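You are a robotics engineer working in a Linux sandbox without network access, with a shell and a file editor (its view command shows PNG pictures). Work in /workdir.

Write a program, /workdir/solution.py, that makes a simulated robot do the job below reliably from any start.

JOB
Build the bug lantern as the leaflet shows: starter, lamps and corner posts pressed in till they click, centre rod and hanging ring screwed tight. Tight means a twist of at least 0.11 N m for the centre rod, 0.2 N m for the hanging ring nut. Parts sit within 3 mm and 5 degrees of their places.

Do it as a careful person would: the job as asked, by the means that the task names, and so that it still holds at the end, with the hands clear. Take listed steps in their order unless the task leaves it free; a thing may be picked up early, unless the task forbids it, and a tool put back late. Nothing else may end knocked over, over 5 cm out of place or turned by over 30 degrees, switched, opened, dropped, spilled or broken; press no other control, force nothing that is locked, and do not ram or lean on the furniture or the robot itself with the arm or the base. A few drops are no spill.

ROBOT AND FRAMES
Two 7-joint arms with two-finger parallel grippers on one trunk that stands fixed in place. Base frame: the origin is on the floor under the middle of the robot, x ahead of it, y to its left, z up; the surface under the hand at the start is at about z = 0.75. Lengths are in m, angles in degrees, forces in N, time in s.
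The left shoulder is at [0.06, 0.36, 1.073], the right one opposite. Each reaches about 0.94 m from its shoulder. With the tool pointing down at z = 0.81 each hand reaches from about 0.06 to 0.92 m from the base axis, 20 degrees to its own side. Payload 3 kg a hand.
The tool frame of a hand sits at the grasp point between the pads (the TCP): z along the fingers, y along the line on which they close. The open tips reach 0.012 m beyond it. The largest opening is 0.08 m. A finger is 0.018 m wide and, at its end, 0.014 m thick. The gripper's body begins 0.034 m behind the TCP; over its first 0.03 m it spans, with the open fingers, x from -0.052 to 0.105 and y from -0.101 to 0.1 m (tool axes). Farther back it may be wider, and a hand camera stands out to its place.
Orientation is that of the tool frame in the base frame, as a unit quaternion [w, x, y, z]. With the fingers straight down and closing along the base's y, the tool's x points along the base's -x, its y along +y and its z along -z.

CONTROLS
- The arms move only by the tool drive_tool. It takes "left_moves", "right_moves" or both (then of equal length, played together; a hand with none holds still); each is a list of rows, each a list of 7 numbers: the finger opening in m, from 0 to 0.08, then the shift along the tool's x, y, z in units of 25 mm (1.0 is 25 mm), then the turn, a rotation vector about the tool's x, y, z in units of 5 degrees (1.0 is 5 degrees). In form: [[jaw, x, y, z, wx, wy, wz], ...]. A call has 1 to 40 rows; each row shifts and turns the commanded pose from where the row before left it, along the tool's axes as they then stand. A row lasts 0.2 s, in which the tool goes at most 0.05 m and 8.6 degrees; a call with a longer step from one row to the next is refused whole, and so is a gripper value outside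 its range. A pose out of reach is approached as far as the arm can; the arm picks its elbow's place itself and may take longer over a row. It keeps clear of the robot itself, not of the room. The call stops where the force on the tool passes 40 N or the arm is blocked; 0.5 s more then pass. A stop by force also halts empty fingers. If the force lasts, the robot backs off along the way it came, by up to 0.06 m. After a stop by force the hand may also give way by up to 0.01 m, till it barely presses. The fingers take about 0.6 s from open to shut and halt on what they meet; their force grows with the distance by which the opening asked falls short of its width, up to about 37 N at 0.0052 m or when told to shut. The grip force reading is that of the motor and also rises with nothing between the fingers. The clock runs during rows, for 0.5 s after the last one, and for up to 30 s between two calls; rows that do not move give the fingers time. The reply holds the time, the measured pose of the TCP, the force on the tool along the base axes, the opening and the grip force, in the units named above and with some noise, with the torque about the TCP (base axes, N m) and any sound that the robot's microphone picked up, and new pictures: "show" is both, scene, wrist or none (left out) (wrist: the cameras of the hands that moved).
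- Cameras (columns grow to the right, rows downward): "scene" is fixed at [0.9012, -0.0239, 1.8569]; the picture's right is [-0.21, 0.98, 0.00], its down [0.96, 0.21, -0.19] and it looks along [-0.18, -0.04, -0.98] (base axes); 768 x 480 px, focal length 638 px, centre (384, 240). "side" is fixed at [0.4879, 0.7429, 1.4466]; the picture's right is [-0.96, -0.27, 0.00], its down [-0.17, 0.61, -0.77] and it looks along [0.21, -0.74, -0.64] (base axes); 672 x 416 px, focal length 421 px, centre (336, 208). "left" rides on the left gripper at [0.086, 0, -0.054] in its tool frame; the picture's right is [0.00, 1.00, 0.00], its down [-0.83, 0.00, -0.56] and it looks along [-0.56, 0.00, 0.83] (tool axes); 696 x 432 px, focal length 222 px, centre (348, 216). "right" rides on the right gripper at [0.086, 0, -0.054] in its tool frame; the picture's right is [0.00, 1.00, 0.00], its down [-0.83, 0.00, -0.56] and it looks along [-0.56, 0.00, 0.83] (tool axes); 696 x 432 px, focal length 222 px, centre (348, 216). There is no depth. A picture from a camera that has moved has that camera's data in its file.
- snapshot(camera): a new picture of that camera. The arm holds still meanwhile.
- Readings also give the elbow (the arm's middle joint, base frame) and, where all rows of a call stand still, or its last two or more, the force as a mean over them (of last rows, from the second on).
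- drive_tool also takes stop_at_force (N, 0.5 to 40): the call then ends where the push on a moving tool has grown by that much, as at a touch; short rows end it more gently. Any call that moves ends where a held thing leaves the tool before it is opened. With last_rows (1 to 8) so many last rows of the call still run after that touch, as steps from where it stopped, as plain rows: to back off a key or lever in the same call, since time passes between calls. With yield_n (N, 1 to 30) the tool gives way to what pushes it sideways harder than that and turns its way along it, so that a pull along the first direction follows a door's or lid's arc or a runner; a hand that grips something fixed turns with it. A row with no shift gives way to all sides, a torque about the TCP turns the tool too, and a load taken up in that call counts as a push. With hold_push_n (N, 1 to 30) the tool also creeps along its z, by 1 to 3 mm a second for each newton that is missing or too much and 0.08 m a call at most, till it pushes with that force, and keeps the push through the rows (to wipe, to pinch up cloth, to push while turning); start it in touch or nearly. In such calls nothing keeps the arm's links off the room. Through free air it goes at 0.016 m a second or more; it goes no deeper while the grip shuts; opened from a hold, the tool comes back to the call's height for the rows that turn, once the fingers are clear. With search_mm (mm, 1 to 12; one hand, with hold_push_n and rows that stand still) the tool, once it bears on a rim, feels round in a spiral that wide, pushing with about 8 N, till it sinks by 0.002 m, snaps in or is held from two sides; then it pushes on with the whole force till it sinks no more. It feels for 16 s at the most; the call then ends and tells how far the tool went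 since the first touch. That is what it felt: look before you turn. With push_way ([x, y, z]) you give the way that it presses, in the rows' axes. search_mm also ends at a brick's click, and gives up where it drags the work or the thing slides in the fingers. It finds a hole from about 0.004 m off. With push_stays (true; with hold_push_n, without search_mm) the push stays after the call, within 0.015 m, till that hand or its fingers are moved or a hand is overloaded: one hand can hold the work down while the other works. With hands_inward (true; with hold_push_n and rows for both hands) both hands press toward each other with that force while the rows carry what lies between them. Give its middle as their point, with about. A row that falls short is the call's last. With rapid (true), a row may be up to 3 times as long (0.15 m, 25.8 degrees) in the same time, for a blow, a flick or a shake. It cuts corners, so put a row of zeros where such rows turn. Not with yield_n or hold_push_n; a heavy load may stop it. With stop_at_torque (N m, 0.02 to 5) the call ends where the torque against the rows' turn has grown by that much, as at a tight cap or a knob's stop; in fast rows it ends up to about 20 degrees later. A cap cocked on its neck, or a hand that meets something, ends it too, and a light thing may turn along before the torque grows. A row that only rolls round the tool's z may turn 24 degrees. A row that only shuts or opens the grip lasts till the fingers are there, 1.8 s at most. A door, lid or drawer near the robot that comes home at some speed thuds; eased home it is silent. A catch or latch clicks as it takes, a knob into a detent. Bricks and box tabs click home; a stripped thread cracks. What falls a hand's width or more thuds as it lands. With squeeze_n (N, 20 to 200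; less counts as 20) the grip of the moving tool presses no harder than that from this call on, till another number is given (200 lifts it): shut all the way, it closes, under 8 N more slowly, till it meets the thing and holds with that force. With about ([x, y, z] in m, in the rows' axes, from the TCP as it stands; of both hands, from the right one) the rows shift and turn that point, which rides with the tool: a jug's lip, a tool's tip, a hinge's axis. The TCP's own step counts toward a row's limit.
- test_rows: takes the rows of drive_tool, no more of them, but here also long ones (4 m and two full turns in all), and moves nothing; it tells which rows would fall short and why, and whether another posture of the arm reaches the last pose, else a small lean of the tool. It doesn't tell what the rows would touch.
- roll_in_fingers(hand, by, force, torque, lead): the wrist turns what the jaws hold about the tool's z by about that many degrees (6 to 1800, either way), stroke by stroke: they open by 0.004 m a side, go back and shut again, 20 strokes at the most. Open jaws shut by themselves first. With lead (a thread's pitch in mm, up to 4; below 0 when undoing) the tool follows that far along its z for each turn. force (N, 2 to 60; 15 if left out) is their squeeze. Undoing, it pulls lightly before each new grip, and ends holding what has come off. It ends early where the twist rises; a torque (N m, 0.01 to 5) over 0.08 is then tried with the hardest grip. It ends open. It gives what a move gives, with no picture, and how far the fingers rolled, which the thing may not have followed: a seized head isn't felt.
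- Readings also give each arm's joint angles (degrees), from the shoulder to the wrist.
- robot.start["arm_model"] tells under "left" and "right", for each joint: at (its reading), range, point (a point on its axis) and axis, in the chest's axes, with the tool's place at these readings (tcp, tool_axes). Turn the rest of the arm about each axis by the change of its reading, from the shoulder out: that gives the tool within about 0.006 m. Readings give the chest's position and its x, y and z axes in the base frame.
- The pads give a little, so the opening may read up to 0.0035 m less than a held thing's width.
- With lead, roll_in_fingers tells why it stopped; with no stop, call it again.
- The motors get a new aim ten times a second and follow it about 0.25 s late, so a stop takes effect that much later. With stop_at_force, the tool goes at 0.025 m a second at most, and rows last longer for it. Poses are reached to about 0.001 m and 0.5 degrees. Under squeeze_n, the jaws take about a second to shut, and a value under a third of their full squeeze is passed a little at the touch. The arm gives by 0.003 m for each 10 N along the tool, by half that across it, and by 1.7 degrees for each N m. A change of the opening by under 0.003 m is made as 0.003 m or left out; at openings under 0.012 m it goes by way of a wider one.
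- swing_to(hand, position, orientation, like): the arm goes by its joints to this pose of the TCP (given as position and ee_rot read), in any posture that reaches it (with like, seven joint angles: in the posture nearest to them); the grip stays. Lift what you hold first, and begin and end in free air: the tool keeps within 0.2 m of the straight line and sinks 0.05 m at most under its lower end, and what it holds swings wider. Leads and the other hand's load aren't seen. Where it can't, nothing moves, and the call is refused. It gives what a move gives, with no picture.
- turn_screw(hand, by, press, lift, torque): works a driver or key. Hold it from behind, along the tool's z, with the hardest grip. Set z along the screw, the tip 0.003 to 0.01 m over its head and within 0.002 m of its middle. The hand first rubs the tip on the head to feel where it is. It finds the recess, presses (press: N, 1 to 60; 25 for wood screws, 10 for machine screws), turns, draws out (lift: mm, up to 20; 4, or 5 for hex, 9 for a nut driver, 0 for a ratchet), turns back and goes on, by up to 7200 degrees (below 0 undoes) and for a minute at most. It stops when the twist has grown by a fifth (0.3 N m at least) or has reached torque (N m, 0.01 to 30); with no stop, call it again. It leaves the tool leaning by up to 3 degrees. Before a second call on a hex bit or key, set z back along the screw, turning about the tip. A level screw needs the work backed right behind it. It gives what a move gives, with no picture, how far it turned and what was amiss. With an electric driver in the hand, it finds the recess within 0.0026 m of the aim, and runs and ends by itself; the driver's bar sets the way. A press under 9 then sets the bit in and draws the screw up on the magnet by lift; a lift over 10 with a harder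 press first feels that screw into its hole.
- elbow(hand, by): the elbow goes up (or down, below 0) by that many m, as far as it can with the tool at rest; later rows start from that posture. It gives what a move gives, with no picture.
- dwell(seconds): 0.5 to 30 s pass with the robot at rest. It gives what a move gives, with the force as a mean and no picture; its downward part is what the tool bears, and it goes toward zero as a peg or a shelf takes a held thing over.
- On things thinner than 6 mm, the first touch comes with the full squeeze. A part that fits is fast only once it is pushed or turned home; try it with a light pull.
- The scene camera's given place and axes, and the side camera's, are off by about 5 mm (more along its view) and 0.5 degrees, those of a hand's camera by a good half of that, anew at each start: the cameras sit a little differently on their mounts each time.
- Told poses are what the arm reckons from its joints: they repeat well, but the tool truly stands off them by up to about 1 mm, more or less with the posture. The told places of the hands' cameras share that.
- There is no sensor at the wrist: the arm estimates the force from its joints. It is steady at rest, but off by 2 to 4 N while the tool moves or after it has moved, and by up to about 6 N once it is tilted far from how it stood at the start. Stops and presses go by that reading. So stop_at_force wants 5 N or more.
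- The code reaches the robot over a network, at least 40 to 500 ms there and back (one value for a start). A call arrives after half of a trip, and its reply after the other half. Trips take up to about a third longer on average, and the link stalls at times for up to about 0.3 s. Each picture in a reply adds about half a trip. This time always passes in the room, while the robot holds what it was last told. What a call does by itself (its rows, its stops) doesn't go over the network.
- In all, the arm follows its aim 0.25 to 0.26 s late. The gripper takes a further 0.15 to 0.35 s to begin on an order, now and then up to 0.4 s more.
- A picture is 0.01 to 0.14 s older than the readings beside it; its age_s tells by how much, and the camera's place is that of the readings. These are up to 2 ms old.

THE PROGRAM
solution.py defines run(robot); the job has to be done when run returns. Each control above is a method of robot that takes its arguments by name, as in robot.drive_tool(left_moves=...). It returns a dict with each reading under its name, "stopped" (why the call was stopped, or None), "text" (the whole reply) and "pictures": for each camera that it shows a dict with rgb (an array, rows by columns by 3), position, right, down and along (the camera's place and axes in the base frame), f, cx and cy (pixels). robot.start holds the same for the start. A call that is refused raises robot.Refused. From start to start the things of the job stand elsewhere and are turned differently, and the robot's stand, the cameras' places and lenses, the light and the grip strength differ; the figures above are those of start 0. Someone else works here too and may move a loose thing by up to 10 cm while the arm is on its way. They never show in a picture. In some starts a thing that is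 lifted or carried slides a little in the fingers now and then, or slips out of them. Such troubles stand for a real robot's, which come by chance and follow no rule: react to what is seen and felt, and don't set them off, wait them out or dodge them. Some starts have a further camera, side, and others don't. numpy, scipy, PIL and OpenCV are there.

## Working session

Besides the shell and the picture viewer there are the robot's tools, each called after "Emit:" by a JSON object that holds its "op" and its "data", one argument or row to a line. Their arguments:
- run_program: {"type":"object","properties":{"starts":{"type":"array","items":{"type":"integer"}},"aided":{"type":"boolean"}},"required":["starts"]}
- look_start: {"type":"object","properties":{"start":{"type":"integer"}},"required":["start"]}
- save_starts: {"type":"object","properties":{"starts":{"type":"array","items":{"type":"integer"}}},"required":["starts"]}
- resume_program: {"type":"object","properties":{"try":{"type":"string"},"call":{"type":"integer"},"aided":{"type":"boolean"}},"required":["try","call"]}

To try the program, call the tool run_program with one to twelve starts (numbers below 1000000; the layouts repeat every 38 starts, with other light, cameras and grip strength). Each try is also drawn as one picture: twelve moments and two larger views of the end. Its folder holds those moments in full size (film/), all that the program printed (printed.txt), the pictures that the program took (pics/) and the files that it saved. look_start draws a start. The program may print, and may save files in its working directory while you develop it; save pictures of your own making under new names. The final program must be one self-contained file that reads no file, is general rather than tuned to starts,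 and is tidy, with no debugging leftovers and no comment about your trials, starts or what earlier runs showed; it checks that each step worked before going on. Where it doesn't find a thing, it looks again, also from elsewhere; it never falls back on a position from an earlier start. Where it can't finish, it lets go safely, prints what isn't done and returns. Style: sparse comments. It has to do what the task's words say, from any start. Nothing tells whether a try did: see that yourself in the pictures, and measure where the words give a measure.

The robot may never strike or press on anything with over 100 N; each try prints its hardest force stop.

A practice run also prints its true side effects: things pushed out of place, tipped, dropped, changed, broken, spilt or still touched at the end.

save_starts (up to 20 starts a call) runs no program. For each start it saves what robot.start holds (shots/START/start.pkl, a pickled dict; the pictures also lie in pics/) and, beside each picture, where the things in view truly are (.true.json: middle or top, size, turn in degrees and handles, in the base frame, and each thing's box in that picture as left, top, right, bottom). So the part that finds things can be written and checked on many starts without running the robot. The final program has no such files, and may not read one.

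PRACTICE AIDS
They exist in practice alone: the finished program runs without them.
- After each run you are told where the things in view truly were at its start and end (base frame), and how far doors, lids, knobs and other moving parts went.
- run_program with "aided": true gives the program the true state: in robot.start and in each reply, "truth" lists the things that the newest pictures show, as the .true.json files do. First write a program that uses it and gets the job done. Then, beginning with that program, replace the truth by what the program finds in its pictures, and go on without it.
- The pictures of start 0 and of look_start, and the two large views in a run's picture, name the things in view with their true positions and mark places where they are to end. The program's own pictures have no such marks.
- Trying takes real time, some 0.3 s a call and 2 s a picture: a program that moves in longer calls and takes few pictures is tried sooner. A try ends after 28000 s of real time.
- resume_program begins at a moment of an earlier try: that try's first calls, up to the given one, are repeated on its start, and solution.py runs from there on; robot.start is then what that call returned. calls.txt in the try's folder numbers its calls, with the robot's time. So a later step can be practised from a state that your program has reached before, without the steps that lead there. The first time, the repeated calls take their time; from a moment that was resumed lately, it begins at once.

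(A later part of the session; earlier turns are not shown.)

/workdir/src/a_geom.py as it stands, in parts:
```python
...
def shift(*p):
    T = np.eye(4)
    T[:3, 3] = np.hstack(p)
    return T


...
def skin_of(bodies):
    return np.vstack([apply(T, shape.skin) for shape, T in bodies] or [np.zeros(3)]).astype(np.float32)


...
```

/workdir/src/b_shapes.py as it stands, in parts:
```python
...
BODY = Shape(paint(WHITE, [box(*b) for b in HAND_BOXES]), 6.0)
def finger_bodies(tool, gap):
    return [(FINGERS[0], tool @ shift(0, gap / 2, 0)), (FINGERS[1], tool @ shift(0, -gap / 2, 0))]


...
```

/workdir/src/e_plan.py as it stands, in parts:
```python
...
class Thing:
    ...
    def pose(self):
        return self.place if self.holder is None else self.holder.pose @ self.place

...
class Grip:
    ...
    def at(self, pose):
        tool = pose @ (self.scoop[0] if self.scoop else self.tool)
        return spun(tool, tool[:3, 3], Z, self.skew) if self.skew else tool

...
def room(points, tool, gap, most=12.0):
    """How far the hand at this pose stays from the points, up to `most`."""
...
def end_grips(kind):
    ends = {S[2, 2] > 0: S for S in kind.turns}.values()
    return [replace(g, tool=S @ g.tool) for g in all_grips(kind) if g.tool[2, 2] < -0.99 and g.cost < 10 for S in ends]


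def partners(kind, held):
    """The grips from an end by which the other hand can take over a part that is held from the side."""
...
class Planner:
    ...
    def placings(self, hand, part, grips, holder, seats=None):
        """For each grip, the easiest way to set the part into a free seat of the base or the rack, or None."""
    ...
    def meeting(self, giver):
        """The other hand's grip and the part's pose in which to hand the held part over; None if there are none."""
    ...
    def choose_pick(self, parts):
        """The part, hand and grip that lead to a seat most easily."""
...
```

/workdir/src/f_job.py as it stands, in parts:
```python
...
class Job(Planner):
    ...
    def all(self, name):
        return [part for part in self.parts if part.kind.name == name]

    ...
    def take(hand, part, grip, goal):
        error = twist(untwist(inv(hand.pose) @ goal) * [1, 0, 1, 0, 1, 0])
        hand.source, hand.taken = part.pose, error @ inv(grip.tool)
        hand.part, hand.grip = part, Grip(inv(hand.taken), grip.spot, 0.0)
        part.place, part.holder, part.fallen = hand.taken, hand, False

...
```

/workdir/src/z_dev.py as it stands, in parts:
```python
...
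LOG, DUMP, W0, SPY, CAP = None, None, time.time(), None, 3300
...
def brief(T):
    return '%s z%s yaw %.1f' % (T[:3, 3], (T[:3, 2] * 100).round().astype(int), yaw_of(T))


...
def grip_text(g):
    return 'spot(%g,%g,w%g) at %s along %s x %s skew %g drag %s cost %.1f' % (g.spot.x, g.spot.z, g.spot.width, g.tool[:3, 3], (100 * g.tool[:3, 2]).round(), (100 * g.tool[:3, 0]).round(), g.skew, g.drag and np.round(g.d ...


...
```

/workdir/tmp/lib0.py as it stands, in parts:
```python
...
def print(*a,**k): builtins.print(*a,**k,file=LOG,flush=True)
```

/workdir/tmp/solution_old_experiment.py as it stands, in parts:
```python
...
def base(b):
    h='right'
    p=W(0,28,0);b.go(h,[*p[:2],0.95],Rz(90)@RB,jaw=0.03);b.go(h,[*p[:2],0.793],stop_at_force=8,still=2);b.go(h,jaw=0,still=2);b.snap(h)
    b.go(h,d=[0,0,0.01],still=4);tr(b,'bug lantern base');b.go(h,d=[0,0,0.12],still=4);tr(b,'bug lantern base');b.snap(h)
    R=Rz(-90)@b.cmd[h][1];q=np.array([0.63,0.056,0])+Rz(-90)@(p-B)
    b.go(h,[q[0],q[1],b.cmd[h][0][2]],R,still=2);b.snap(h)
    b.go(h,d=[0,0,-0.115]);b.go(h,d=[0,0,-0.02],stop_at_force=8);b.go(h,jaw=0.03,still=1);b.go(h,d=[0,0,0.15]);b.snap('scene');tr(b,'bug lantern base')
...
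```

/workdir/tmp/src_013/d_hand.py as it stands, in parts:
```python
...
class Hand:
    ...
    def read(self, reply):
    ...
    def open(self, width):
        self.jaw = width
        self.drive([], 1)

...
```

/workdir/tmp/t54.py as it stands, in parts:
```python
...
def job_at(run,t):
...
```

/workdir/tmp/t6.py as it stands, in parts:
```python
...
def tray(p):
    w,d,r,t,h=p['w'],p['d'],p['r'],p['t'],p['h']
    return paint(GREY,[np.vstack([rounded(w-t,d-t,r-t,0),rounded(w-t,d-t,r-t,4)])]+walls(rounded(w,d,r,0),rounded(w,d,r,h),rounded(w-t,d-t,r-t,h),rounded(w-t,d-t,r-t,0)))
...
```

Emit:
{"op": "run_program", "data": {
  "starts": [9,34,2,28,1,3,0,13,14,15,18,21],
  "aided": true
}}

```text
start 9: the program ran to its end; ended at 1382 s after 631 calls; force stops 0; side effects: none; picture: runs/014_start9/film.png
truly, at the start (base frame, m): bug lantern base middle [0.716, 0.057, 0.773], turned -93.0 degrees; guard panel middle [0.668, 0.458, 0.806], turned 0.0 degrees; guard panel middle [0.668, 0.408, 0.806], turned 0.0 degrees; guard panel middle [0.668, 0.358, 0.806], turned 0.0 degrees; guard panel middle [0.668, 0.308, 0.806], turned 0.0 degrees; wire grid middle [0.668, 0.254, 0.804], turned 0.0 degrees; wire grid middle [0.668, 0.204, 0.804], turned 0.0 degrees; lantern roof middle [0.674, -0.169, 0.772], turned 175.0 degrees; corner post middle [0.795, 0.21, 0.814], turned 0.0 degrees; corner post middle [0.795, 0.29, 0.814], turned 0.0 degrees; corner post middle [0.795, 0.37, 0.814], turned 0.0 degrees; corner post middle [0.795, 0.45, 0.814], turned 0.0 degrees; violet lamp middle [0.893, -0.302, 0.758], turned 65.0 degrees; violet lamp middle [0.864, -0.191, 0.758], turned -80.0 degrees; lamp starter middle [0.62, -0.355,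 0.771], turned 0.0 degrees; centre rod middle [0.805, -0.275, 0.834], turned 0.0 degrees
truly, at the end (base frame, m): bug lantern base middle [0.656, 0.049, 0.773], turned -91.0 degrees; guard panel middle [0.668, 0.458, 0.806], turned 0.0 degrees; guard panel middle [0.668, 0.408, 0.806], turned 0.0 degrees; guard panel middle [0.668, 0.358, 0.806], turned 0.0 degrees; guard panel middle [0.668, 0.308, 0.806], turned 0.0 degrees; wire grid middle [0.668, 0.254, 0.804], turned 0.0 degrees; wire grid middle [0.668, 0.204, 0.804], turned 0.0 degrees; lantern roof middle [0.682, -0.168, 0.772], turned 176.0 degrees; corner post middle [0.795, 0.21, 0.814], turned 0.0 degrees; corner post middle [0.795, 0.29, 0.814], turned 0.0 degrees; corner post middle [0.795, 0.37, 0.814], turned 0.0 degrees; corner post middle [0.795, 0.45, 0.814], turned 0.0 degrees; violet lamp middle [0.666, -0.315, 0.762], turned 77.0 degrees; violet lamp middle [0.866, -0.192, 0.758], turned -84.0 degrees; lamp starter middle [0.608, 0.05, 0.797], turned 64.0 degrees; centre rod middle [0.656, 0.049, 0.866], turned -164.0 degrees

start 34: the program ran to its end; ended at 1377 s after 611 calls; force stops 0; side effects: none; picture: runs/014_start34/film.png
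truly, at the start (base frame, m): bug lantern base middle [0.763, 0.049, 0.773], turned -94.0 degrees; guard panel middle [0.668, 0.458, 0.806], turned 0.0 degrees; guard panel middle [0.668, 0.408, 0.806], turned 0.0 degrees; guard panel middle [0.668, 0.358, 0.806], turned 0.0 degrees; guard panel middle [0.668, 0.308, 0.806], turned 0.0 degrees; wire grid middle [0.668, 0.254, 0.804], turned 0.0 degrees; wire grid middle [0.668, 0.204, 0.804], turned 0.0 degrees; lantern roof middle [0.685, -0.162, 0.772], turned 0.0 degrees; corner post middle [0.795, 0.21, 0.814], turned 0.0 degrees; corner post middle [0.795, 0.29, 0.814], turned 0.0 degrees; corner post middle [0.795, 0.37, 0.814], turned 0.0 degrees; corner post middle [0.795, 0.45, 0.814], turned 0.0 degrees; violet lamp middle [0.904, -0.226, 0.758], turned 71.0 degrees; violet lamp middle [0.865, -0.375, 0.758], turned 86.0 degrees; lamp starter middle [0.62, -0.355, 0.771], turned 0.0 degrees; centre rod middle [0.805, -0.275, 0.834], turned 0.0 degrees
truly, at the end (base frame, m): bug lantern base middle [0.657, 0.047, 0.773], turned -92.0 degrees; guard panel middle [0.668, 0.458, 0.806], turned 0.0 degrees; guard panel middle [0.668, 0.408, 0.806], turned 0.0 degrees; guard panel middle [0.668, 0.358, 0.806], turned 0.0 degrees; guard panel middle [0.668, 0.308, 0.806], turned 0.0 degrees; wire grid middle [0.668, 0.254, 0.804], turned 0.0 degrees; wire grid middle [0.668, 0.204, 0.804], turned 0.0 degrees; lantern roof middle [0.685, -0.162, 0.772], turned 0.0 degrees; corner post middle [0.795, 0.21, 0.814], turned 0.0 degrees; corner post middle [0.795, 0.29, 0.814], turned 0.0 degrees; corner post middle [0.795, 0.37, 0.814], turned 0.0 degrees; corner post middle [0.795, 0.45, 0.814], turned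 0.0 degrees; violet lamp middle [0.68, -0.326, 0.762], turned -114.0 degrees; violet lamp middle [0.865, -0.375, 0.758], turned 86.0 degrees; lamp starter middle [0.609, 0.048, 0.797], turned 100.0 degrees; centre rod middle [0.657, 0.047, 0.866], turned -2.0 degrees

start 2: the program ran to its end; ended at 1140 s after 505 calls; force stops 0; side effects: none; picture: runs/014_start2/film.png
truly, at the start (base frame, m): bug lantern base middle [0.732, 0.065, 0.773], turned -91.0 degrees; guard panel middle [0.668, 0.458, 0.806], turned 0.0 degrees; guard panel middle [0.668, 0.408, 0.806], turned 0.0 degrees; guard panel middle [0.668, 0.358, 0.806], turned 0.0 degrees; guard panel middle [0.668, 0.308, 0.806], turned 0.0 degrees; wire grid middle [0.668, 0.254, 0.804], turned 0.0 degrees; wire grid middle [0.668, 0.204, 0.804], turned 0.0 degrees; lantern roof middle [0.678, -0.172, 0.772], turned 0.0 degrees; corner post middle [0.795, 0.21, 0.814], turned 0.0 degrees; corner post middle [0.795, 0.29, 0.814], turned 0.0 degrees; corner post middle [0.795, 0.37, 0.814], turned 0.0 degrees; corner post middle [0.795, 0.45, 0.814], turned 0.0 degrees; violet lamp middle [0.902, -0.394, 0.758], turned 48.0 degrees; violet lamp middle [0.916, -0.192, 0.758], turned 70.0 degrees; lamp starter middle [0.612, -0.365, 0.771], turned 0.0 degrees; centre rod middle [0.797, -0.286, 0.834], turned 0.0 degrees
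truly, at the end (base frame, m): bug lantern base middle [0.654, 0.047, 0.773], turned -92.0 degrees; guard panel middle [0.668, 0.458, 0.806], turned 0.0 degrees; guard panel middle [0.668, 0.408, 0.806], turned 0.0 degrees; guard panel middle [0.668, 0.358, 0.806], turned 0.0 degrees; guard panel middle [0.668, 0.308, 0.806], turned 0.0 degrees; wire grid middle [0.668, 0.254, 0.804], turned 0.0 degrees; wire grid middle [0.668, 0.204, 0.804], turned 0.0 degrees; lantern roof middle [0.678, -0.172, 0.772], turned 0.0 degrees; corner post middle [0.795, 0.21, 0.814], turned 0.0 degrees; corner post middle [0.795, 0.29, 0.814], turned 0.0 degrees; corner post middle [0.795, 0.37, 0.814], turned 0.0 degrees; corner post middle [0.795, 0.45, 0.814], turned 0.0 degrees; violet lamp middle [0.898, -0.349, 0.758], turned 4.0 degrees; violet lamp middle [0.916, -0.192, 0.758], turned 70.0 degrees; lamp starter middle [0.606, 0.049, 0.797], turned 96.0 degrees; centre rod middle [0.654, 0.047, 0.866], turned -1.0 degrees

start 28: the program ran to its end; ended at 1502 s after 690 calls; force stops 0; side effects: bl post2 is still touched; picture: runs/014_start28/film.png
truly, at the start (base frame, m): bug lantern base middle [0.729, 0.0, 0.773], turned -168.0 degrees; guard panel middle [0.718, 0.408, 0.806], turned 0.0 degrees; guard panel middle [0.718, 0.358, 0.806], turned 0.0 degrees; guard panel middle [0.718, 0.308, 0.806], turned 0.0 degrees; guard panel middle [0.718, 0.258, 0.806], turned 0.0 degrees; wire grid middle [0.718, 0.204, 0.804], turned 0.0 degrees; wire grid middle [0.718, 0.154, 0.804], turned 0.0 degrees; lantern roof middle [0.732, -0.225, 0.772], turned 0.0 degrees; corner post middle [0.845, 0.16, 0.814], turned 0.0 degrees; corner post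 middle [0.845, 0.24, 0.814], turned 0.0 degrees; corner post middle [0.845, 0.32, 0.814], turned 0.0 degrees; corner post middle [0.845, 0.4, 0.814], turned 0.0 degrees; violet lamp middle [0.925, -0.29, 0.758], turned 87.0 degrees; violet lamp middle [0.957, -0.405, 0.802], turned 54.0 degrees; lamp starter middle [0.669, -0.418, 0.771], turned 0.0 degrees; centre rod middle [0.853, -0.337, 0.834], turned 0.0 degrees
truly, at the end (base frame, m): bug lantern base middle [0.708, -0.009, 0.773], turned -180.0 degrees; guard panel middle [0.718, 0.408, 0.806], turned 0.0 degrees; guard panel middle [0.718, 0.358, 0.806], turned 0.0 degrees; guard panel middle [0.718, 0.308, 0.806], turned 0.0 degrees; guard panel middle [0.718, 0.258, 0.806], turned 0.0 degrees; wire grid middle [0.708, 0.02, 0.83], turned 0.0 degrees; wire grid middle [0.708, -0.038, 0.83], turned 1.0 degrees; lantern roof middle [0.734, -0.225, 0.772], turned 1.0 degrees; corner post middle [0.845, 0.16, 0.814], turned 0.0 degrees; corner post middle [0.845, 0.24, 0.814], turned 0.0 degrees; corner post middle [0.774, 0.057, 0.863], turned 0.0 degrees; corner post middle [0.845, 0.4, 0.814], turned 0.0 degrees; violet lamp middle [0.714, -0.389, 0.762], turned -28.0 degrees; violet lamp middle [0.674, -0.009, 0.833], turned -179.0 degrees; lamp starter middle [0.708, 0.039, 0.797], turned 131.0 degrees; centre rod middle [0.708, -0.009, 0.866], turned 1.0 degrees

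start 1: the program ran to its end; ended at 1457 s after 643 calls; force stops 0; side effects: none; picture: runs/014_start1/film.png
truly, at the start (base frame, m): bug lantern base middle [0.716, 0.095, 0.773], turned -92.0 degrees; guard panel middle [0.668, 0.508, 0.806], turned 0.0 degrees; guard panel middle [0.668, 0.458, 0.806], turned 0.0 degrees; guard panel middle [0.668, 0.408, 0.806], turned 0.0 degrees; guard panel middle [0.668, 0.358, 0.806], turned 0.0 degrees; wire grid middle [0.668, 0.304, 0.804], turned 0.0 degrees; wire grid middle [0.668, 0.254, 0.804], turned 0.0 degrees; lantern roof middle [0.657, -0.124, 0.772], turned 90.0 degrees; corner post middle [0.795, 0.26, 0.814], turned 0.0 degrees; corner post middle [0.795, 0.34, 0.814], turned 0.0 degrees; corner post middle [0.795, 0.42, 0.814], turned 0.0 degrees; corner post middle [0.795, 0.5, 0.814], turned 0.0 degrees; violet lamp middle [0.89, -0.207, 0.758], turned 97.0 degrees; violet lamp middle [0.756, -0.387, 0.758], turned -175.0 degrees; lamp starter middle [0.61, -0.302, 0.771], turned 0.0 degrees; centre rod middle [0.795, -0.223, 0.834], turned 0.0 degrees
truly, at the end (base frame, m): bug lantern base middle [0.653, 0.101, 0.773], turned -91.0 degrees; guard panel middle [0.668, 0.508, 0.806], turned 0.0 degrees; guard panel middle [0.668, 0.458, 0.806], turned 0.0 degrees; guard panel middle [0.668, 0.408, 0.806], turned 0.0 degrees; guard panel middle [0.668, 0.358, 0.806], turned 0.0 degrees; wire grid middle [0.668, 0.304, 0.804], turned 0.0 degrees; wire grid middle [0.668, 0.254, 0.804], turned 0.0 degrees; lantern roof middle [0.658, -0.123, 0.772], turned 90.0 degrees; corner post middle [0.795, 0.26, 0.814], turned 0.0 degrees; corner post middle [0.795, 0.34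, 0.814], turned 0.0 degrees; corner post middle [0.795, 0.42, 0.814], turned 0.0 degrees; corner post middle [0.795, 0.5, 0.814], turned 0.0 degrees; violet lamp middle [0.89, -0.207, 0.758], turned 97.0 degrees; violet lamp middle [0.657, -0.248, 0.762], turned 1.0 degrees; lamp starter middle [0.605, 0.102, 0.797], turned 161.0 degrees; centre rod middle [0.653, 0.101, 0.866], turned -1.0 degrees

start 3: the program ran to its end; ended at 1511 s after 595 calls; force stops 0; side effects: none; picture: runs/014_start3/film.png
truly, at the start (base frame, m): bug lantern base middle [0.693, 0.056, 0.773], turned -91.0 degrees; guard panel middle [0.668, 0.458, 0.806], turned 0.0 degrees; guard panel middle [0.668, 0.408, 0.806], turned 0.0 degrees; guard panel middle [0.668, 0.358, 0.806], turned 0.0 degrees; guard panel middle [0.668, 0.308, 0.806], turned 0.0 degrees; wire grid middle [0.668, 0.254, 0.804], turned 0.0 degrees; wire grid middle [0.668, 0.204, 0.804], turned 0.0 degrees; lantern roof middle [0.685, -0.162, 0.772], turned 0.0 degrees; corner post middle [0.795, 0.21, 0.814], turned 0.0 degrees; corner post middle [0.795, 0.29, 0.814], turned 0.0 degrees; corner post middle [0.795, 0.37, 0.814], turned 0.0 degrees; corner post middle [0.795, 0.45, 0.814], turned 0.0 degrees; violet lamp middle [0.874, -0.203, 0.758], turned -99.0 degrees; violet lamp middle [0.879, -0.329, 0.758], turned -112.0 degrees; lamp starter middle [0.62, -0.355, 0.771], turned 0.0 degrees; centre rod middle [0.805, -0.275, 0.834], turned 0.0 degrees
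truly, at the end (base frame, m): bug lantern base middle [0.653, 0.052, 0.773], turned -90.0 degrees; guard panel middle [0.719, 0.053, 0.846], turned -89.0 degrees; guard panel middle [0.653, 0.118, 0.846], turned -180.0 degrees; guard panel middle [0.654, 0.334, 0.805], turned -1.0 degrees; guard panel middle [0.672, 0.314, 0.806], turned 0.0 degrees; wire grid middle [0.679, 0.296, 0.801], turned 0.0 degrees; wire grid middle [0.685, 0.052, 0.83], turned 90.0 degrees; lantern roof middle [0.684, -0.163, 0.772], turned 0.0 degrees; corner post middle [0.719, 0.118, 0.84], turned 0.0 degrees; corner post middle [0.587, 0.117, 0.84], turned 0.0 degrees; corner post middle [0.72, -0.014, 0.84], turned -90.0 degrees; corner post middle [0.588, -0.015, 0.84], turned 0.0 degrees; violet lamp middle [0.654, 0.018, 0.833], turned -90.0 degrees; violet lamp middle [0.653, 0.086, 0.833], turned 90.0 degrees; lamp starter middle [0.605, 0.052, 0.797], turned 6.0 degrees; centre rod middle [0.653, 0.052, 0.866], turned 120.0 degrees

start 0: the program ran to its end; ended at 1502 s after 703 calls; force stops 1, the hardest at 40 N; side effects: bl grid0 on the floor; picture: runs/014_start0/film.png
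truly, at the start (base frame, m): bug lantern base middle [0.753, -0.001, 0.773], turned -80.0 degrees; guard panel middle [0.668, 0.408, 0.806], turned 0.0 degrees; guard panel middle [0.668, 0.358, 0.806], turned 0.0 degrees; guard panel middle [0.668, 0.308, 0.806], turned 0.0 degrees; guard panel middle [0.668, 0.258, 0.806], turned 0.0 degrees; wire grid middle [0.668, 0.204, 0.804], turned 0.0 degrees; wire grid middle [0.668, 0.154, 0.804], turned 0.0 degrees; lantern roof middle [0.685, -0.212, 0.772], turned 0.0 degrees; corner post middle [0.795, 0.16, 0.814], turned 0.0 degrees; corner post middle [0.795, 0.24, 0.814], turned 0.0 degrees; corner post middle [0.795, 0.32, 0.814], turned 0.0 degrees; corner post middle [0.795, 0.4, 0.814], turned 0.0 degrees; violet lamp middle [0.909, -0.415, 0.758], turned 38.0 degrees; violet lamp middle [0.807, -0.427, 0.806], turned -85.0 degrees; lamp starter middle [0.62, -0.405, 0.771], turned 0.0 degrees; centre rod middle [0.805, -0.325, 0.834], turned 0.0 degrees
truly, at the end (base frame, m): bug lantern base middle [0.657, 0.003, 0.773], turned -87.0 degrees; guard panel middle [0.668, 0.408, 0.806], turned 0.0 degrees; guard panel middle [0.668, 0.358, 0.806], turned 0.0 degrees; guard panel middle [0.668, 0.308, 0.806], turned 0.0 degrees; guard panel middle [0.668, 0.258, 0.806], turned 0.0 degrees; wire grid middle [0.309, -0.198, 0.001], turned 141.0 degrees; wire grid middle [0.668, 0.154, 0.804], turned 0.0 degrees; lantern roof middle [0.686, -0.212, 0.772], turned 0.0 degrees; corner post middle [0.795, 0.16, 0.814], turned 0.0 degrees; corner post middle [0.795, 0.24, 0.814], turned 0.0 degrees; corner post middle [0.795, 0.32, 0.814], turned 0.0 degrees; corner post middle [0.795, 0.4, 0.814], turned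 0.0 degrees; violet lamp middle [0.667, -0.388, 0.762], turned -25.0 degrees; violet lamp middle [0.655, 0.037, 0.833], turned -86.0 degrees; lamp starter middle [0.609, 0.0, 0.797], turned 55.0 degrees; centre rod middle [0.657, 0.003, 0.866], turned 31.0 degrees

start 13: the program ran to its end; ended at 1346 s after 492 calls; force stops 0; side effects: none; picture: runs/014_start13/film.png
truly, at the start (base frame, m): bug lantern base middle [0.756, -0.013, 0.773], turned -93.0 degrees; guard panel middle [0.718, 0.408, 0.806], turned 0.0 degrees; guard panel middle [0.718, 0.358, 0.806], turned 0.0 degrees; guard panel middle [0.718, 0.308, 0.806], turned 0.0 degrees; guard panel middle [0.718, 0.258, 0.806], turned 0.0 degrees; wire grid middle [0.718, 0.204, 0.804], turned 0.0 degrees; wire grid middle [0.718, 0.154, 0.804], turned 0.0 degrees; lantern roof middle [0.731, -0.217, 0.772], turned 1.0 degrees; corner post middle [0.845, 0.16, 0.814], turned 0.0 degrees; corner post middle [0.845, 0.24, 0.814], turned 0.0 degrees; corner post middle [0.845, 0.32, 0.814], turned 0.0 degrees; corner post middle [0.845, 0.4, 0.814], turned 0.0 degrees; violet lamp middle [0.9, -0.455, 0.758], turned -105.0 degrees; violet lamp middle [0.913, -0.297, 0.758], turned -103.0 degrees; lamp starter middle [0.669, -0.411, 0.771], turned 1.0 degrees; centre rod middle [0.853, -0.328, 0.834], turned 1.0 degrees
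truly, at the end (base frame, m): bug lantern base middle [0.703, -0.005, 0.773], turned -91.0 degrees; guard panel middle [0.72, 0.378, 0.801], turned -1.0 degrees; guard panel middle [0.716, 0.354, 0.806], turned -1.0 degrees; guard panel middle [0.638, -0.003, 0.846], turned -91.0 degrees; guard panel middle [0.768, -0.006, 0.846], turned 89.0 degrees; wire grid middle [0.674, -0.005, 0.83], turned -91.0 degrees; wire grid middle [0.732, -0.006, 0.83], turned -91.0 degrees; lantern roof middle [0.731, -0.217, 0.772], turned 1.0 degrees; corner post middle [0.768, -0.073, 0.84], turned -2.0 degrees; corner post middle [0.636, -0.07, 0.84], turned 179.0 degrees; corner post middle [0.77, 0.059, 0.84], turned -1.0 degrees; corner post middle [0.638, 0.062, 0.84], turned -2.0 degrees; violet lamp middle [0.704, 0.029, 0.833], turned 89.0 degrees; violet lamp middle [0.702, -0.039, 0.833], turned 89.0 degrees; lamp starter middle [0.655, -0.004, 0.797], turned 155.0 degrees; centre rod middle [0.703, -0.005, 0.866], turned -1.0 degrees

start 14: the program ran to its end; ended at 1212 s after 580 calls; force stops 0; side effects: none; picture: runs/014_start14/film.png
truly, at the start (base frame, m): bug lantern base middle [0.71, 0.099, 0.773], turned -172.0 degrees; guard panel middle [0.668, 0.508, 0.806], turned 0.0 degrees; guard panel middle [0.668, 0.458, 0.806], turned 0.0 degrees; guard panel middle [0.668, 0.408, 0.806], turned 0.0 degrees; guard panel middle [0.668, 0.358, 0.806], turned 0.0 degrees; wire grid middle [0.668, 0.304, 0.804], turned 0.0 degrees; wire grid middle [0.668, 0.254, 0.804], turned 0.0 degrees; lantern roof middle [0.685, -0.112, 0.772], turned 0.0 degrees; corner post middle [0.795, 0.26, 0.814], turned 0.0 degrees; corner post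 middle [0.795, 0.34, 0.814], turned 0.0 degrees; corner post middle [0.795, 0.42, 0.814], turned 0.0 degrees; corner post middle [0.795, 0.5, 0.814], turned 0.0 degrees; violet lamp middle [0.904, -0.235, 0.758], turned -103.0 degrees; violet lamp middle [0.866, -0.345, 0.758], turned -144.0 degrees; lamp starter middle [0.62, -0.305, 0.771], turned 0.0 degrees; centre rod middle [0.805, -0.225, 0.834], turned 0.0 degrees
truly, at the end (base frame, m): bug lantern base middle [0.663, 0.098, 0.773], turned 180.0 degrees; guard panel middle [0.668, 0.508, 0.806], turned 0.0 degrees; guard panel middle [0.668, 0.458, 0.806], turned 0.0 degrees; guard panel middle [0.668, 0.408, 0.806], turned 0.0 degrees; guard panel middle [0.668, 0.358, 0.806], turned 0.0 degrees; wire grid middle [0.668, 0.304, 0.804], turned 0.0 degrees; wire grid middle [0.668, 0.254, 0.804], turned 0.0 degrees; lantern roof middle [0.685, -0.113, 0.772], turned 0.0 degrees; corner post middle [0.795, 0.26, 0.814], turned 0.0 degrees; corner post middle [0.795, 0.34, 0.814], turned 0.0 degrees; corner post middle [0.795, 0.42, 0.814], turned 0.0 degrees; corner post middle [0.795, 0.5, 0.814], turned 0.0 degrees; violet lamp middle [0.904, -0.235, 0.758], turned -103.0 degrees; violet lamp middle [0.714, -0.242, 0.762], turned 17.0 degrees; lamp starter middle [0.663, 0.146, 0.797], turned 130.0 degrees; centre rod middle [0.663, 0.098, 0.866], turned 0.0 degrees

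start 15: the program ran to its end; ended at 1505 s after 676 calls; force stops 0; side effects: none; picture: runs/014_start15/film.png
truly, at the start (base frame, m): bug lantern base middle [0.711, 0.098, 0.773], turned -89.0 degrees; guard panel middle [0.668, 0.508, 0.806], turned 0.0 degrees; guard panel middle [0.668, 0.458, 0.806], turned 0.0 degrees; guard panel middle [0.668, 0.408, 0.806], turned 0.0 degrees; guard panel middle [0.668, 0.358, 0.806], turned 0.0 degrees; wire grid middle [0.668, 0.304, 0.804], turned 0.0 degrees; wire grid middle [0.668, 0.254, 0.804], turned 0.0 degrees; lantern roof middle [0.677, -0.101, 0.772], turned 0.0 degrees; corner post middle [0.795, 0.26, 0.814], turned 0.0 degrees; corner post middle [0.795, 0.34, 0.814], turned 0.0 degrees; corner post middle [0.795, 0.42, 0.814], turned 0.0 degrees; corner post middle [0.795, 0.5, 0.814], turned 0.0 degrees; violet lamp middle [0.905, -0.283, 0.758], turned -116.0 degrees; violet lamp middle [0.746, -0.365, 0.758], turned -179.0 degrees; lamp starter middle [0.612, -0.294, 0.771], turned 0.0 degrees; centre rod middle [0.797, -0.214, 0.834], turned 0.0 degrees
truly, at the end (base frame, m): bug lantern base middle [0.654, 0.105, 0.773], turned -90.0 degrees; guard panel middle [0.668, 0.508, 0.806], turned 0.0 degrees; guard panel middle [0.668, 0.458, 0.806], turned 0.0 degrees; guard panel middle [0.668, 0.408, 0.806], turned 0.0 degrees; guard panel middle [0.668, 0.358, 0.806], turned 0.0 degrees; wire grid middle [0.668, 0.304, 0.804], turned 0.0 degrees; wire grid middle [0.668, 0.254, 0.804], turned 0.0 degrees; lantern roof middle [0.677, -0.101, 0.772], turned 0.0 degrees; corner post middle [0.795, 0.26, 0.814], turned 0.0 degrees; corner post middle [0.795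, 0.34, 0.814], turned 0.0 degrees; corner post middle [0.795, 0.42, 0.814], turned 0.0 degrees; corner post middle [0.795, 0.5, 0.814], turned 0.0 degrees; violet lamp middle [0.654, 0.071, 0.833], turned 89.0 degrees; violet lamp middle [0.663, -0.288, 0.762], turned -173.0 degrees; lamp starter middle [0.606, 0.105, 0.797], turned 20.0 degrees; centre rod middle [0.654, 0.105, 0.866], turned -47.0 degrees

start 18: the program ran to its end; ended at 1270 s after 564 calls; force stops 3, the hardest at 50 N; side effects: none; picture: runs/014_start18/film.png
truly, at the start (base frame, m): bug lantern base middle [0.736, 0.055, 0.773], turned -95.0 degrees; guard panel middle [0.668, 0.458, 0.806], turned 0.0 degrees; guard panel middle [0.668, 0.408, 0.806], turned 0.0 degrees; guard panel middle [0.668, 0.358, 0.806], turned 0.0 degrees; guard panel middle [0.668, 0.308, 0.806], turned 0.0 degrees; wire grid middle [0.668, 0.254, 0.804], turned 0.0 degrees; wire grid middle [0.668, 0.204, 0.804], turned 0.0 degrees; lantern roof middle [0.677, -0.158, 0.772], turned 2.0 degrees; corner post middle [0.795, 0.21, 0.814], turned 0.0 degrees; corner post middle [0.795, 0.29, 0.814], turned 0.0 degrees; corner post middle [0.795, 0.37, 0.814], turned 0.0 degrees; corner post middle [0.795, 0.45, 0.814], turned 0.0 degrees; violet lamp middle [0.902, -0.355, 0.758], turned -166.0 degrees; violet lamp middle [0.904, -0.227, 0.758], turned -86.0 degrees; lamp starter middle [0.618, -0.353, 0.771], turned 2.0 degrees; centre rod middle [0.8, -0.267, 0.834], turned 2.0 degrees
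truly, at the end (base frame, m): bug lantern base middle [0.652, 0.049, 0.773], turned -93.0 degrees; guard panel middle [0.585, 0.048, 0.846], turned -93.0 degrees; guard panel middle [0.656, 0.115, 0.846], turned -3.0 degrees; guard panel middle [0.648, -0.018, 0.846], turned -3.0 degrees; guard panel middle [0.718, 0.045, 0.846], turned -93.0 degrees; wire grid middle [0.626, 0.049, 0.83], turned -93.0 degrees; wire grid middle [0.681, 0.047, 0.83], turned 87.0 degrees; lantern roof middle [0.677, -0.158, 0.772], turned 2.0 degrees; corner post middle [0.721, 0.112, 0.84], turned -3.0 degrees; corner post middle [0.752, -0.271, 0.814], turned -20.0 degrees; corner post middle [0.715, -0.02, 0.84], turned -93.0 degrees; corner post middle [0.589, 0.118, 0.84], turned -93.0 degrees; violet lamp middle [0.654, 0.083, 0.833], turned -93.0 degrees; violet lamp middle [0.651, 0.015, 0.833], turned -93.0 degrees; lamp starter middle [0.604, 0.051, 0.797], turned -141.0 degrees; centre rod middle [0.652, 0.049, 0.866], turned -27.0 degrees

start 21: the program ran to its end; ended at 1505 s after 632 calls; force stops 0; side effects: bl lamp1 is still touched; picture: runs/014_start21/film.png
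truly, at the start (base frame, m): bug lantern base middle [0.754, 0.047, 0.773], turned 97.0 degrees; guard panel middle [0.684, 0.457, 0.806], turned -1.0 degrees; guard panel middle [0.683, 0.407, 0.806], turned -1.0 degrees; guard panel middle [0.682, 0.357, 0.806], turned -1.0 degrees; guard panel middle [0.681, 0.307, 0.806], turned -1.0 degrees; wire grid middle [0.68, 0.253, 0.804], turned -1.0 degrees; wire grid middle [0.679, 0.203, 0.804], turned -1.0 degrees; lantern roof middle [0.685, -0.162, 0.772], turned 0.0 degrees; corner post middle [0.806, 0.207, 0.814], turned -1.0 degrees; corner post middle [0.808, 0.287, 0.814], turned -1.0 degrees; corner post middle [0.81, 0.367, 0.814], turned -1.0 degrees; corner post middle [0.811, 0.447, 0.814], turned -1.0 degrees; violet lamp middle [0.908, -0.396, 0.758], turned -106.0 degrees; violet lamp middle [0.874, -0.182, 0.758], turned 92.0 degrees; lamp starter middle [0.62, -0.355, 0.771], turned 0.0 degrees; centre rod middle [0.805, -0.275, 0.834], turned 0.0 degrees
truly, at the end (base frame, m): bug lantern base middle [0.662, 0.049, 0.773], turned 90.0 degrees; guard panel middle [0.684, 0.457, 0.806], turned -1.0 degrees; guard panel middle [0.683, 0.407, 0.806], turned -1.0 degrees; guard panel middle [0.682, 0.357, 0.806], turned -1.0 degrees; guard panel middle [0.681, 0.307, 0.806], turned -1.0 degrees; wire grid middle [0.68, 0.253, 0.804], turned -1.0 degrees; wire grid middle [0.679, 0.203, 0.804], turned -1.0 degrees; lantern roof middle [0.685, -0.162, 0.772], turned 0.0 degrees; corner post middle [0.806, 0.207, 0.814], turned -1.0 degrees; corner post middle [0.808, 0.287, 0.814], turned -1.0 degrees; corner post middle [0.81, 0.367, 0.814], turned -1.0 degrees; corner post middle [0.811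, 0.447, 0.814], turned -1.0 degrees; violet lamp middle [0.662, 0.083, 0.833], turned -90.0 degrees; violet lamp middle [0.664, -0.326, 0.79], turned -56.0 degrees; lamp starter middle [0.71, 0.048, 0.797], turned -107.0 degrees; centre rod middle [0.662, 0.049, 0.866], turned 72.0 degrees
```

```bash
cd /workdir/runs; for n in 9 34 2 28 1 3 0 13 14 15 18 21; do echo "== $n: $(grep -c 'HAND OVER' 014_start$n/log.txt) handovers"; grep -h 'SETBACK\|GAVE\|CRASH' 014_start$n/log.txt | cut -c17-90 | sort | uniq -c | sort -rn | head -5; done
```

```text
== 9: 0 handovers
      1  SETBACK: the right hand stopped in row 5 (right hand): the held thing lef
      1  SETBACK: the centre rod had moved
      1  GAVE UP lamp a step does not come to an end
      1  CRASH Traceback (most recent call last):
== 34: 0 handovers
      1  GAVE UP lamp a step does not come to an end
      1  CRASH Traceback (most recent call last):
== 2: 0 handovers
      1  SETBACK: the starter had moved
      1  SETBACK: the right hand stopped in row 3 (right hand): the held thing lef
      1  GAVE UP lamp a step does not come to an end
      1  CRASH Traceback (most recent call last):
== 28: 0 handovers
      1  GAVE UP lamp a step does not come to an end
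      1  CRASH Traceback (most recent call last):
== 1: 0 handovers
      1  SETBACK: the lamp had moved
      1  GAVE UP lamp a step does not come to an end
      1  CRASH Traceback (most recent call last):
== 3: 1 handovers
      6  SETBACK: there is no way to take the wire grid
      2  SETBACK: the guard panel has shifted in the fingers
      1  SETBACK: the lamp lies otherwise than it seemed to
      1  SETBACK: the jaws missed the guard panel
      1  GAVE UP wire grid there is no way to take the wire grid
== 0: 1 handovers
      1  SETBACK: the left hand stopped in row 2 (left hand): the force on the too
      1  SETBACK: the lamp had moved
      1  GAVE UP lamp a step does not come to an end
      1  CRASH Traceback (most recent call last):
== 13: 1 handovers
     12  SETBACK: there is no way to take the guard panel
      2  SETBACK: there is no way to take the lamp
      2  GAVE UP guard panel there is no way to take the guard panel
      1  SETBACK: the left hand stopped in row 4 (left hand): the held thing left 
      1  SETBACK: the corner post lies otherwise than it seemed to
== 14: 0 handovers
      2  SETBACK: the right hand stopped in row 3 (right hand): the held thing lef
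      1  GAVE UP lamp a step does not come to an end
      1  CRASH Traceback (most recent call last):
== 15: 1 handovers
      1  SETBACK: the starter had moved
      1  SETBACK: the jaws missed the centre rod
      1  CRASH Traceback (most recent call last):
== 18: 2 handovers
      2  SETBACK: the corner post lies otherwise than it seemed to
      1  SETBACK: there is no way to take the corner post
      1  SETBACK: the left hand stopped in row 5 (left hand): the held thing left 
      1  SETBACK: the jaws missed the corner post
      1  SETBACK: the corner post does not go in
== 21: 0 handovers
      1  SETBACK: the right hand stopped in row 4 (right hand): the held thing lef
      1  CRASH Traceback (most recent call last):
```

```bash
cd /workdir/runs; grep -n -A22 'HAND OVER' 014_start1/log.txt | cut -c1-210 | head -50
```

```text
(no output)
```

```bash
cd /workdir/runs; grep 'PICK\|LAY\|HAND OVER\|SETBACK\|sight\|PLACE' 014_start1/log.txt | cut -c1-200 | sed -n 14,34p; grep -A12 CRASH 014_start1/log.txt | tail -8 | cut -c1-200
```

```text
 1379   370  176   sight0 0.60 [-1.8  0.   1.8 -0.1  0.6 -0.3] ERR [-2.   0.4 -3.2] tilt 91.8/91 yaw 13.0/-157.0
 1379   370  176   sight1 0.60 [-2.  -0.   1.2 -0.2 -1.5 -0.3] ERR [-2.3  0.4 -2.2] tilt 89.7/91 yaw 152.6/-157.0
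 1433   388  184 PICK lamp right spot(0,12,w32) at [-4.1 -0.  11.9] along [100.  -0.  -0.] x [  0.   0. 100.] skew 0 drag None cost 17.6 lean 2 [  9.  43.  -0. 105.  -0.  31.   4.]
 1501   418  186   sight0 0.59 [ 0.3  0.   0.7 -0.1 -0.9  0.1] ERR [-0.4  1.2 -2.3] tilt 93.0/92 yaw 3.5/-177.0
 1501   418  186   sight1 0.59 [ 0.3  0.   0.7 -0.1 -1.   0.1] ERR [-0.4  1.2 -2.3] tilt 93.0/92 yaw 4.0/-177.0
 1519   418  204 LAY lamp [ 694.8 -235.1  763.8] z[-70 -71  -3] yaw 45.4
 1596   440  204   sight0 0.60 [ 0.1  0.1  0.6 -0.4 -1.1  0.1] ERR [-0.1  1.9 -2.1] tilt 92.3/92 yaw 59.4/-123.0
 1597   440  205   sight1 0.60 [ 0.1  0.1  0.6 -0.8 -1.2  0.1] ERR [-0.   2.  -2.2] tilt 92.4/92 yaw 69.0/-123.0
 1649   453  212 PICK lamp right spot(0,12,w32) at [-4.1 -0.  11.9] along [100.  -0.  -0.] x [  0.   0. 100.] skew 0 drag None cost 17.7 lean 2 [ 10.  41.   1. 107.   1.  30. -36.]
 1731   486  215   sight0 0.61 [-0.3  0.1  1.1 -0.1 -1.  -0.6] ERR [-0.1  1.6 -2.5] tilt 92.9/92 yaw 46.7/-129.0
 1731   486  215   sight1 0.58 [ 1.2  0.1  0.5  0.  -1.4 -0.7] ERR [-1.1  0.5 -2.2] tilt 93.3/92 yaw 44.4/-129.0
 1791   486  236 LAY lamp [ 708.7 -261.9  763.8] z[-97  25  -3] yaw -14.8
 1878   512  236   sight0 0.59 [-0.1  0.1  1.2 -0.1 -0.8  0.2] ERR [ 0.6  1.2 -2.8] tilt 91.7/91 yaw -15.3/166.0
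 1878   512  236   sight1 0.58 [ 1.1  0.1  0.5 -0.1 -1.2  0.2] ERR [-0.5  1.6 -2.4] tilt 92.0/91 yaw -16.4/166.0
 1915   524  240 PICK lamp right spot(0,12,w32) at [-4.1 -0.  11.9] along [100.  -0.  -0.] x [  0.   0. 100.] skew 0 drag None cost 17.6 lean 2 [ 10.  42.  -1. 105.  -1.  31.  25.]
 1958   540  245 SETBACK: the lamp had moved
 1972   547  246 PICK lamp right spot(0,12,w32) at [-4.1 -0.  11.9] along [100.  -0.  -0.] x [  0.   0. 100.] skew 0 drag None cost 17.6 lean 2 [  8.  40.  -0. 110.  -1.  28.  21.]
 2039   570  248   sight0 0.60 [-0.4  0.   0.9  0.1 -0.8 -0.5] ERR [-0.1  1.2 -2.9] tilt 92.7/92 yaw -16.0/168.0
 2039   570  248   sight1 0.60 [-0.3  0.   0.9  0.3 -0.8 -0.5] ERR [-0.1  1.2 -2.9] tilt 92.8/92 yaw -19.5/168.0
 2057   570  259 LAY lamp [ 709.2 -260.   763.8] z[-97  22  -3] yaw -12.7
 2101   584  260   sight0 0.58 [-0.3  0.   0.9 -0.2 -0.7  0.2] ERR [ 0.6  1.4 -2.7] tilt 92.1/92 yaw -9.2/168.0
    step()
    ~~~~^^
  File "solution.py", line 2241, in <lambda>
    job.persist(lambda: job.advance(name), lambda: sum(p.done or p.holder is job.base for p in job.all(name)) > k, 6)
                        ~~~~~~~~~~~^^^^^^
  File "solution.py", line 1995, in advance
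    if parts[0].holder is self.base:
       ~~~~~^^^
```

```bash
cd /workdir/tmp; export OMP_NUM_THREADS=1; cat > t82.py <<'E'
__name__='x'
exec(open('/workdir/tmp/t54.py').read())
exec(open('/workdir/src/z_dev.py').read());LOG=sys.stdout
R,i,J=job_at('014_start1',388);J.middle=(J.rack.pose[1,3]+J.tray.pose[1,3])/2
h=J.hands[1];parts=[p for p in J.all('lamp')]
p,h,g=J.choose_pick(parts);print(grip_text(g));T=g.at(p.pose);h.pose=T;J.take(h,p,g,T)
P=partners(p.kind,h.grip);print(len(P))
for a in end_grips(p.kind):
    if np.linalg.norm((a.tool-h.grip.tool)[:3,3])<35: continue
    held=h.grip
    pairs = [(skin_of([(BODY, x.tool)] + finger_bodies(x.tool, x.opening)), b) for x, b in ((held, a), (a, held))]
    print(grip_text(a)[:75],[round(room(points, gg.tool @ shift(0, 0, -back), gg.opening),1) for back in (0, 25, 50) for points, gg in pairs])
print([bool(x) for x in J.placings(J.hands[0],p,P,J.base)]);print(J.meeting(h) is not None, brief(J.base.pose))
E
python3 t82.py | cut -c1-200; grep 'PICK lamp\|HAND OVER' ../runs/014_start{3,0,13,15,18}/log.txt | grep -B1 'HAND OVER' | cut -c8-200
```

```text
spot(0,12,w32) at [-4.1  0.  11.9] along [100.  -0.  -0.] x [  0.   0. 100.] skew 0 drag None cost 17.6
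1
spot(0,61,w27) at [ 0.  0. 61.] along [   0.    0. -100.] x [-100.    0.    [-16.1, -16.1, 4.1, -14.0, 12.0, -15.9]
spot(0,61,w27) at [ 0.  0. 61.] along [  -0.   -0. -100.] x [100.  -0.   0. [-4.9, -4.9, 2.1, 12.0, 12.0, 12.0]
spot(0,76,w27) at [ 0.  0. 76.] along [   0.    0. -100.] x [-100.    0.    [-5.9, -5.9, 12.0, -5.9, 12.0, -5.9]
spot(0,76,w27) at [ 0.  0. 76.] along [  -0.   -0. -100.] x [100.  -0.   0. [-4.9, -4.9, 12.0, 12.0, 12.0, 12.0]
spot(0,91,w27) at [ 0.  0. 91.] along [   0.    0. -100.] x [-100.    0.    [9.1, 9.1, 12.0, 9.1, 12.0, 9.1]
spot(0,91,w27) at [ 0.  0. 91.] along [  -0.   -0. -100.] x [100.  -0.   0. [7.1, 7.1, 12.0, 12.0, 12.0, 12.0]
spot(0,61,w12.5) at [ 0.  0. 61.] along [  -0.    0. -100.] x [  -0. -100.  [-18.9, -17.0, -7.9, -17.0, 11.9, -5.9]
spot(0,61,w12.5) at [ 0.  0. 61.] along [   0.   -0. -100.] x [  0. 100.    [-18.9, -17.0, -7.9, -17.0, 11.9, -5.9]
spot(0,88,w12.5) at [ 0.  0. 88.] along [  -0.    0. -100.] x [  -0. -100.  [-5.9, -5.9, 11.9, -5.9, 12.0, -4.9]
spot(0,88,w12.5) at [ 0.  0. 88.] along [   0.   -0. -100.] x [  0. 100.    [-5.9, -5.9, 11.9, -5.9, 12.0, -4.9]
[False]
False [652.7 102.5 749.2] z[  0   0 100] yaw -90.7
/014_start3/log.txt: 1932   519  239 PICK lamp right spot(0,91,w27) at [ 0.  0. 91.] along [-17.   0. -98.] x [-98.   0.  17.] skew 0 drag None cost 9.3 lean 10 [  0.  31.   5. 110.  11.  40.  
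/014_start3/log.txt: 3222   947  383 HAND OVER corner post left spot(0,104,w20) at [  0.   0. 104.] along [  -0.   -0. -100.] x [100.  -0.   0.] skew 0 drag None cost 4.3 [ 699.3   91.1 1041. ]
/014_start0/log.txt: 1054   279  126 HAND OVER centre rod right spot(0,134,w5) at [  0.   0. 134.] along [   0.   -0. -100.] x [50. 87.  0.] skew 0 drag None cost 3.6 [ 613.5  -72.2 1029.9] z[-

/014_start13/log.txt: 2194   616  278 PICK lamp right spot(0,91,w27) at [-0. -0. 91.] along [-17.   0. -98.] x [-98.   0.  17.] skew 0 drag None cost 9.2 lean 10 [  3.  36.  -5. 101. -10.  45. 
/014_start13/log.txt: 3604  1084  386 HAND OVER corner post left spot(0,104,w20) at [-0.  0. 16.] along [  0.  -0. 100.] x [  0. 100.   0.] skew 0 drag None cost 4.3 [ 657.4  -50.5 1107.6] z[ 3
/014_start15/log.txt: 1310   388  183 HAND OVER centre rod right spot(0,134,w5) at [  0.   0. 134.] along [   0.   -0. -100.] x [  0. 100.   0.] skew 0 drag None cost 3.6 [ 580.    45.7 1041.5]

/014_start18/log.txt: 1695   443  229 PICK lamp right spot(0,91,w27) at [ 0.  0. 91.] along [-17.   0. -98.] x [-98.   0.  17.] skew 0 drag None cost 9.3 lean 10 [ -3.  30.   6. 114.  12.  35. 
/014_start18/log.txt: 2991   870  358 HAND OVER corner post left spot(0,104,w20) at [-0.  0. 16.] along [  0.  -0. 100.] x [  0. 100.   0.] skew 0 drag None cost 4.3 [ 553.9   -3.7 1102.7] z[ 3
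/014_start18/log.txt: 3143   929  380 HAND OVER corner post left spot(0,104,w20) at [  0.   0. 104.] along [  -0.   -0. -100.] x [100.  -0.   0.] skew 0 drag None cost 4.3 [ 697.8   90.2 1036.5
```

```bash
cd /workdir/runs; cat > ../tmp/ev.sh <<'E'
#!/bin/bash
# ev.sh RUNDIR t0 t1 [width]
awk -v a=$2 -v b=$3 '$2>=a && $2<=b' /workdir/runs/$1/log.txt | grep 'PICK\|LAY\|HAND OVER\|SETBACK\|LET FALL\|DONE\|BACK\|GAVE\|DRAGGED\|seek\|JUMP\|bad grip\|felt' | cut -c7-12,17- | sed 's/  */ /g; s/drag None //; s/skew 0 //; s/\[ /[/g; s/-0\. /0 /g; s/\. / /g; s/\.\]/]/g' | cut -c1-${4:-170}
E
chmod +x ../tmp/ev.sh; for n in 9 3 0 15 18 21; do echo "== $n"; a=$(grep -m1 'LET FALL' 014_start$n/log.txt | awk '{print $2}'); b=$(grep -m1 'PICK starter' 014_start$n/log.txt | awk '{print $2}'); ../tmp/ev.sh 014_start$n $a $b 190 | grep -v 'PICK starter\|JUMP'; done
```

```text
== 9
 174 LET FALL centre rod
 197 seek centre rod 0.90 [782 -261.3 758.7] z[-99 -15 4] yaw -161.1 ERR [-18 -3.5 -1 ] tilt 87.6/89 yaw -161.1/98.0
 197 PICK centre rod right spot(0,134,w5) at [-9.8 0 134.2] along [87 0 -50] x [50 0 87] cost 13.0 lean 29 [6 38 2 130 1 -17 -3]
 248 SETBACK: the centre rod had moved
 252 PICK centre rod right spot(0,150,w5) at [-9.4 0 150.2] along [87 0 -50] x [50 0 87] cost 13.6 lean 29 [5 38 2 130 1 -16 -3]
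 293 DONE centre rod
== 3
 181 LET FALL centre rod
 206 seek centre rod 0.97 [794 -304.6 766.1] z[-69 -73 1] yaw -72.8 ERR [0.2 0.1 -2.3] tilt 89.6/90 yaw -72.8/-43.0
 206 PICK centre rod right spot(0,134,w5) at [-10 0 134.2] along [80 0 -60] x [-60 0 -80] cost 13.7 lean 36 [-34 45 31 112 49 12 72]
 270 DONE centre rod
== 0
 181 LET FALL centre rod
 203 seek centre rod 0.99 [854.6 -292.4 755.1] z[100 3 4] yaw 85.1 ERR [0.5 0.9 -1 ] tilt 87.9/88 yaw 85.1/88.0
 203 PICK centre rod right spot(0,54,w14) at [-6.9 4 54.2] along [75 -43 50] x [-43 25 87] cost 19.6 lean 31 [6 72 -2 59 -2 17 -174]
 279 HAND OVER centre rod right spot(0,134,w5) at [0 0 134] along [0 0 -100] x [50 87 0] cost 3.6 [613.5 -72.2 1029.9] z[-37 78 50] yaw 164.1
 334 DONE centre rod
== 15
 170 LET FALL centre rod
 193 seek centre rod 0.87 [909.1 -232.5 757.2] z[62 78 1] yaw 132.9 ERR [1 0 -0.9] tilt 89.4/88 yaw 132.9/142.0
 193 PICK centre rod right spot(0,38,w14) at [-11.6 0.7 38.1] along [80 -5 60] x [-60 4 80] skew -30 cost 41.2 lean 38 [6 87 10 34 2 23 -200]
 229 bad grip 0 0.0
 258 seek centre rod 0.98 [901 -220.6 757.5] z[90 44 2] yaw 109.6 ERR [1 0.2 -0.2] tilt 89.1/89 yaw 109.6/116.0
 258 SETBACK: the jaws missed the centre rod
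 270 PICK centre rod right spot(0,12,w-8) at [-22.6 6.3 11.6] along [60 -52 60] x [-76 -17 62] drag [-26 30 -13] cost 69.1 lean 45 [20 75 -18 61 -9 3 -146]
 324 DRAGGED [-26 30 -13] ERR [-3.9 4.8 1.7] tilt 92.4/89 yaw 111.8/-66.0
 348 seek centre rod 0.99 [885.9 -206.9 755.5] z[92 40 2] yaw 101.3 ERR [2.1 0.3 -1.9] tilt 88.8/89 yaw 101.3/-66.0
 348 PICK centre rod right spot(0,8,w14) at [-7.5 1 8 ] along [86 -12 50] x [-50 7 87] cost 21.9 lean 30 [5 72 8 59 3 20 -200]
 388 HAND OVER centre rod right spot(0,134,w5) at [0 0 134] along [0 0 -100] x [0 100 0] cost 3.6 [580 45.7 1041.5] z[0 87 50] yaw 105.6
 444 DONE centre rod
== 18
 163 LET FALL centre rod
 185 seek centre rod 0.98 [804.2 -266.5 769.9] z[-68 -2 73] yaw 174.5 ERR [0.7 0.8 -0.6] tilt 43.0/44 yaw 174.5/2.0
 185 PICK centre rod right spot(0,134,w5) at [0 0 134] along [17 2 -98] x [98 9 17] cost 6.2 lean 33 [18 31 -11 123 -8 -7 17]
 232 DONE centre rod
== 21
 166 LET FALL centre rod
 189 seek centre rod 1.06 [781 -320.9 758 ] z[-96 29 3] yaw 124.4 ERR [0.5 1.4 -2.6] tilt 88.3/88 yaw 124.4/-108.0
 189 PICK centre rod right spot(0,134,w5) at [-5.8 0 134.1] along [87 0 -50] x [50 0 87] cost 11.6 lean 29 [36 42 -30 127 -23 -11 58]
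 223 SETBACK: the right hand stopped in row 4 (right hand): the held thing left the tool; the commanded pose is now the measured one
 245 seek centre rod 0.94 [768.1 -304.3 765.1] z[-96 29 -4] yaw -0.1 ERR [0.6 2.8 -1.2] tilt 92.4/89 yaw -0.1/-106.0
 245 PICK centre rod right spot(0,102,w18.4) at [-10.6 0 102.3] along [87 0 -50] x [50 0 87] cost 14.2 lean 29 [34 42 -28 124 -22 -8 56]
 304 DONE centre rod
```

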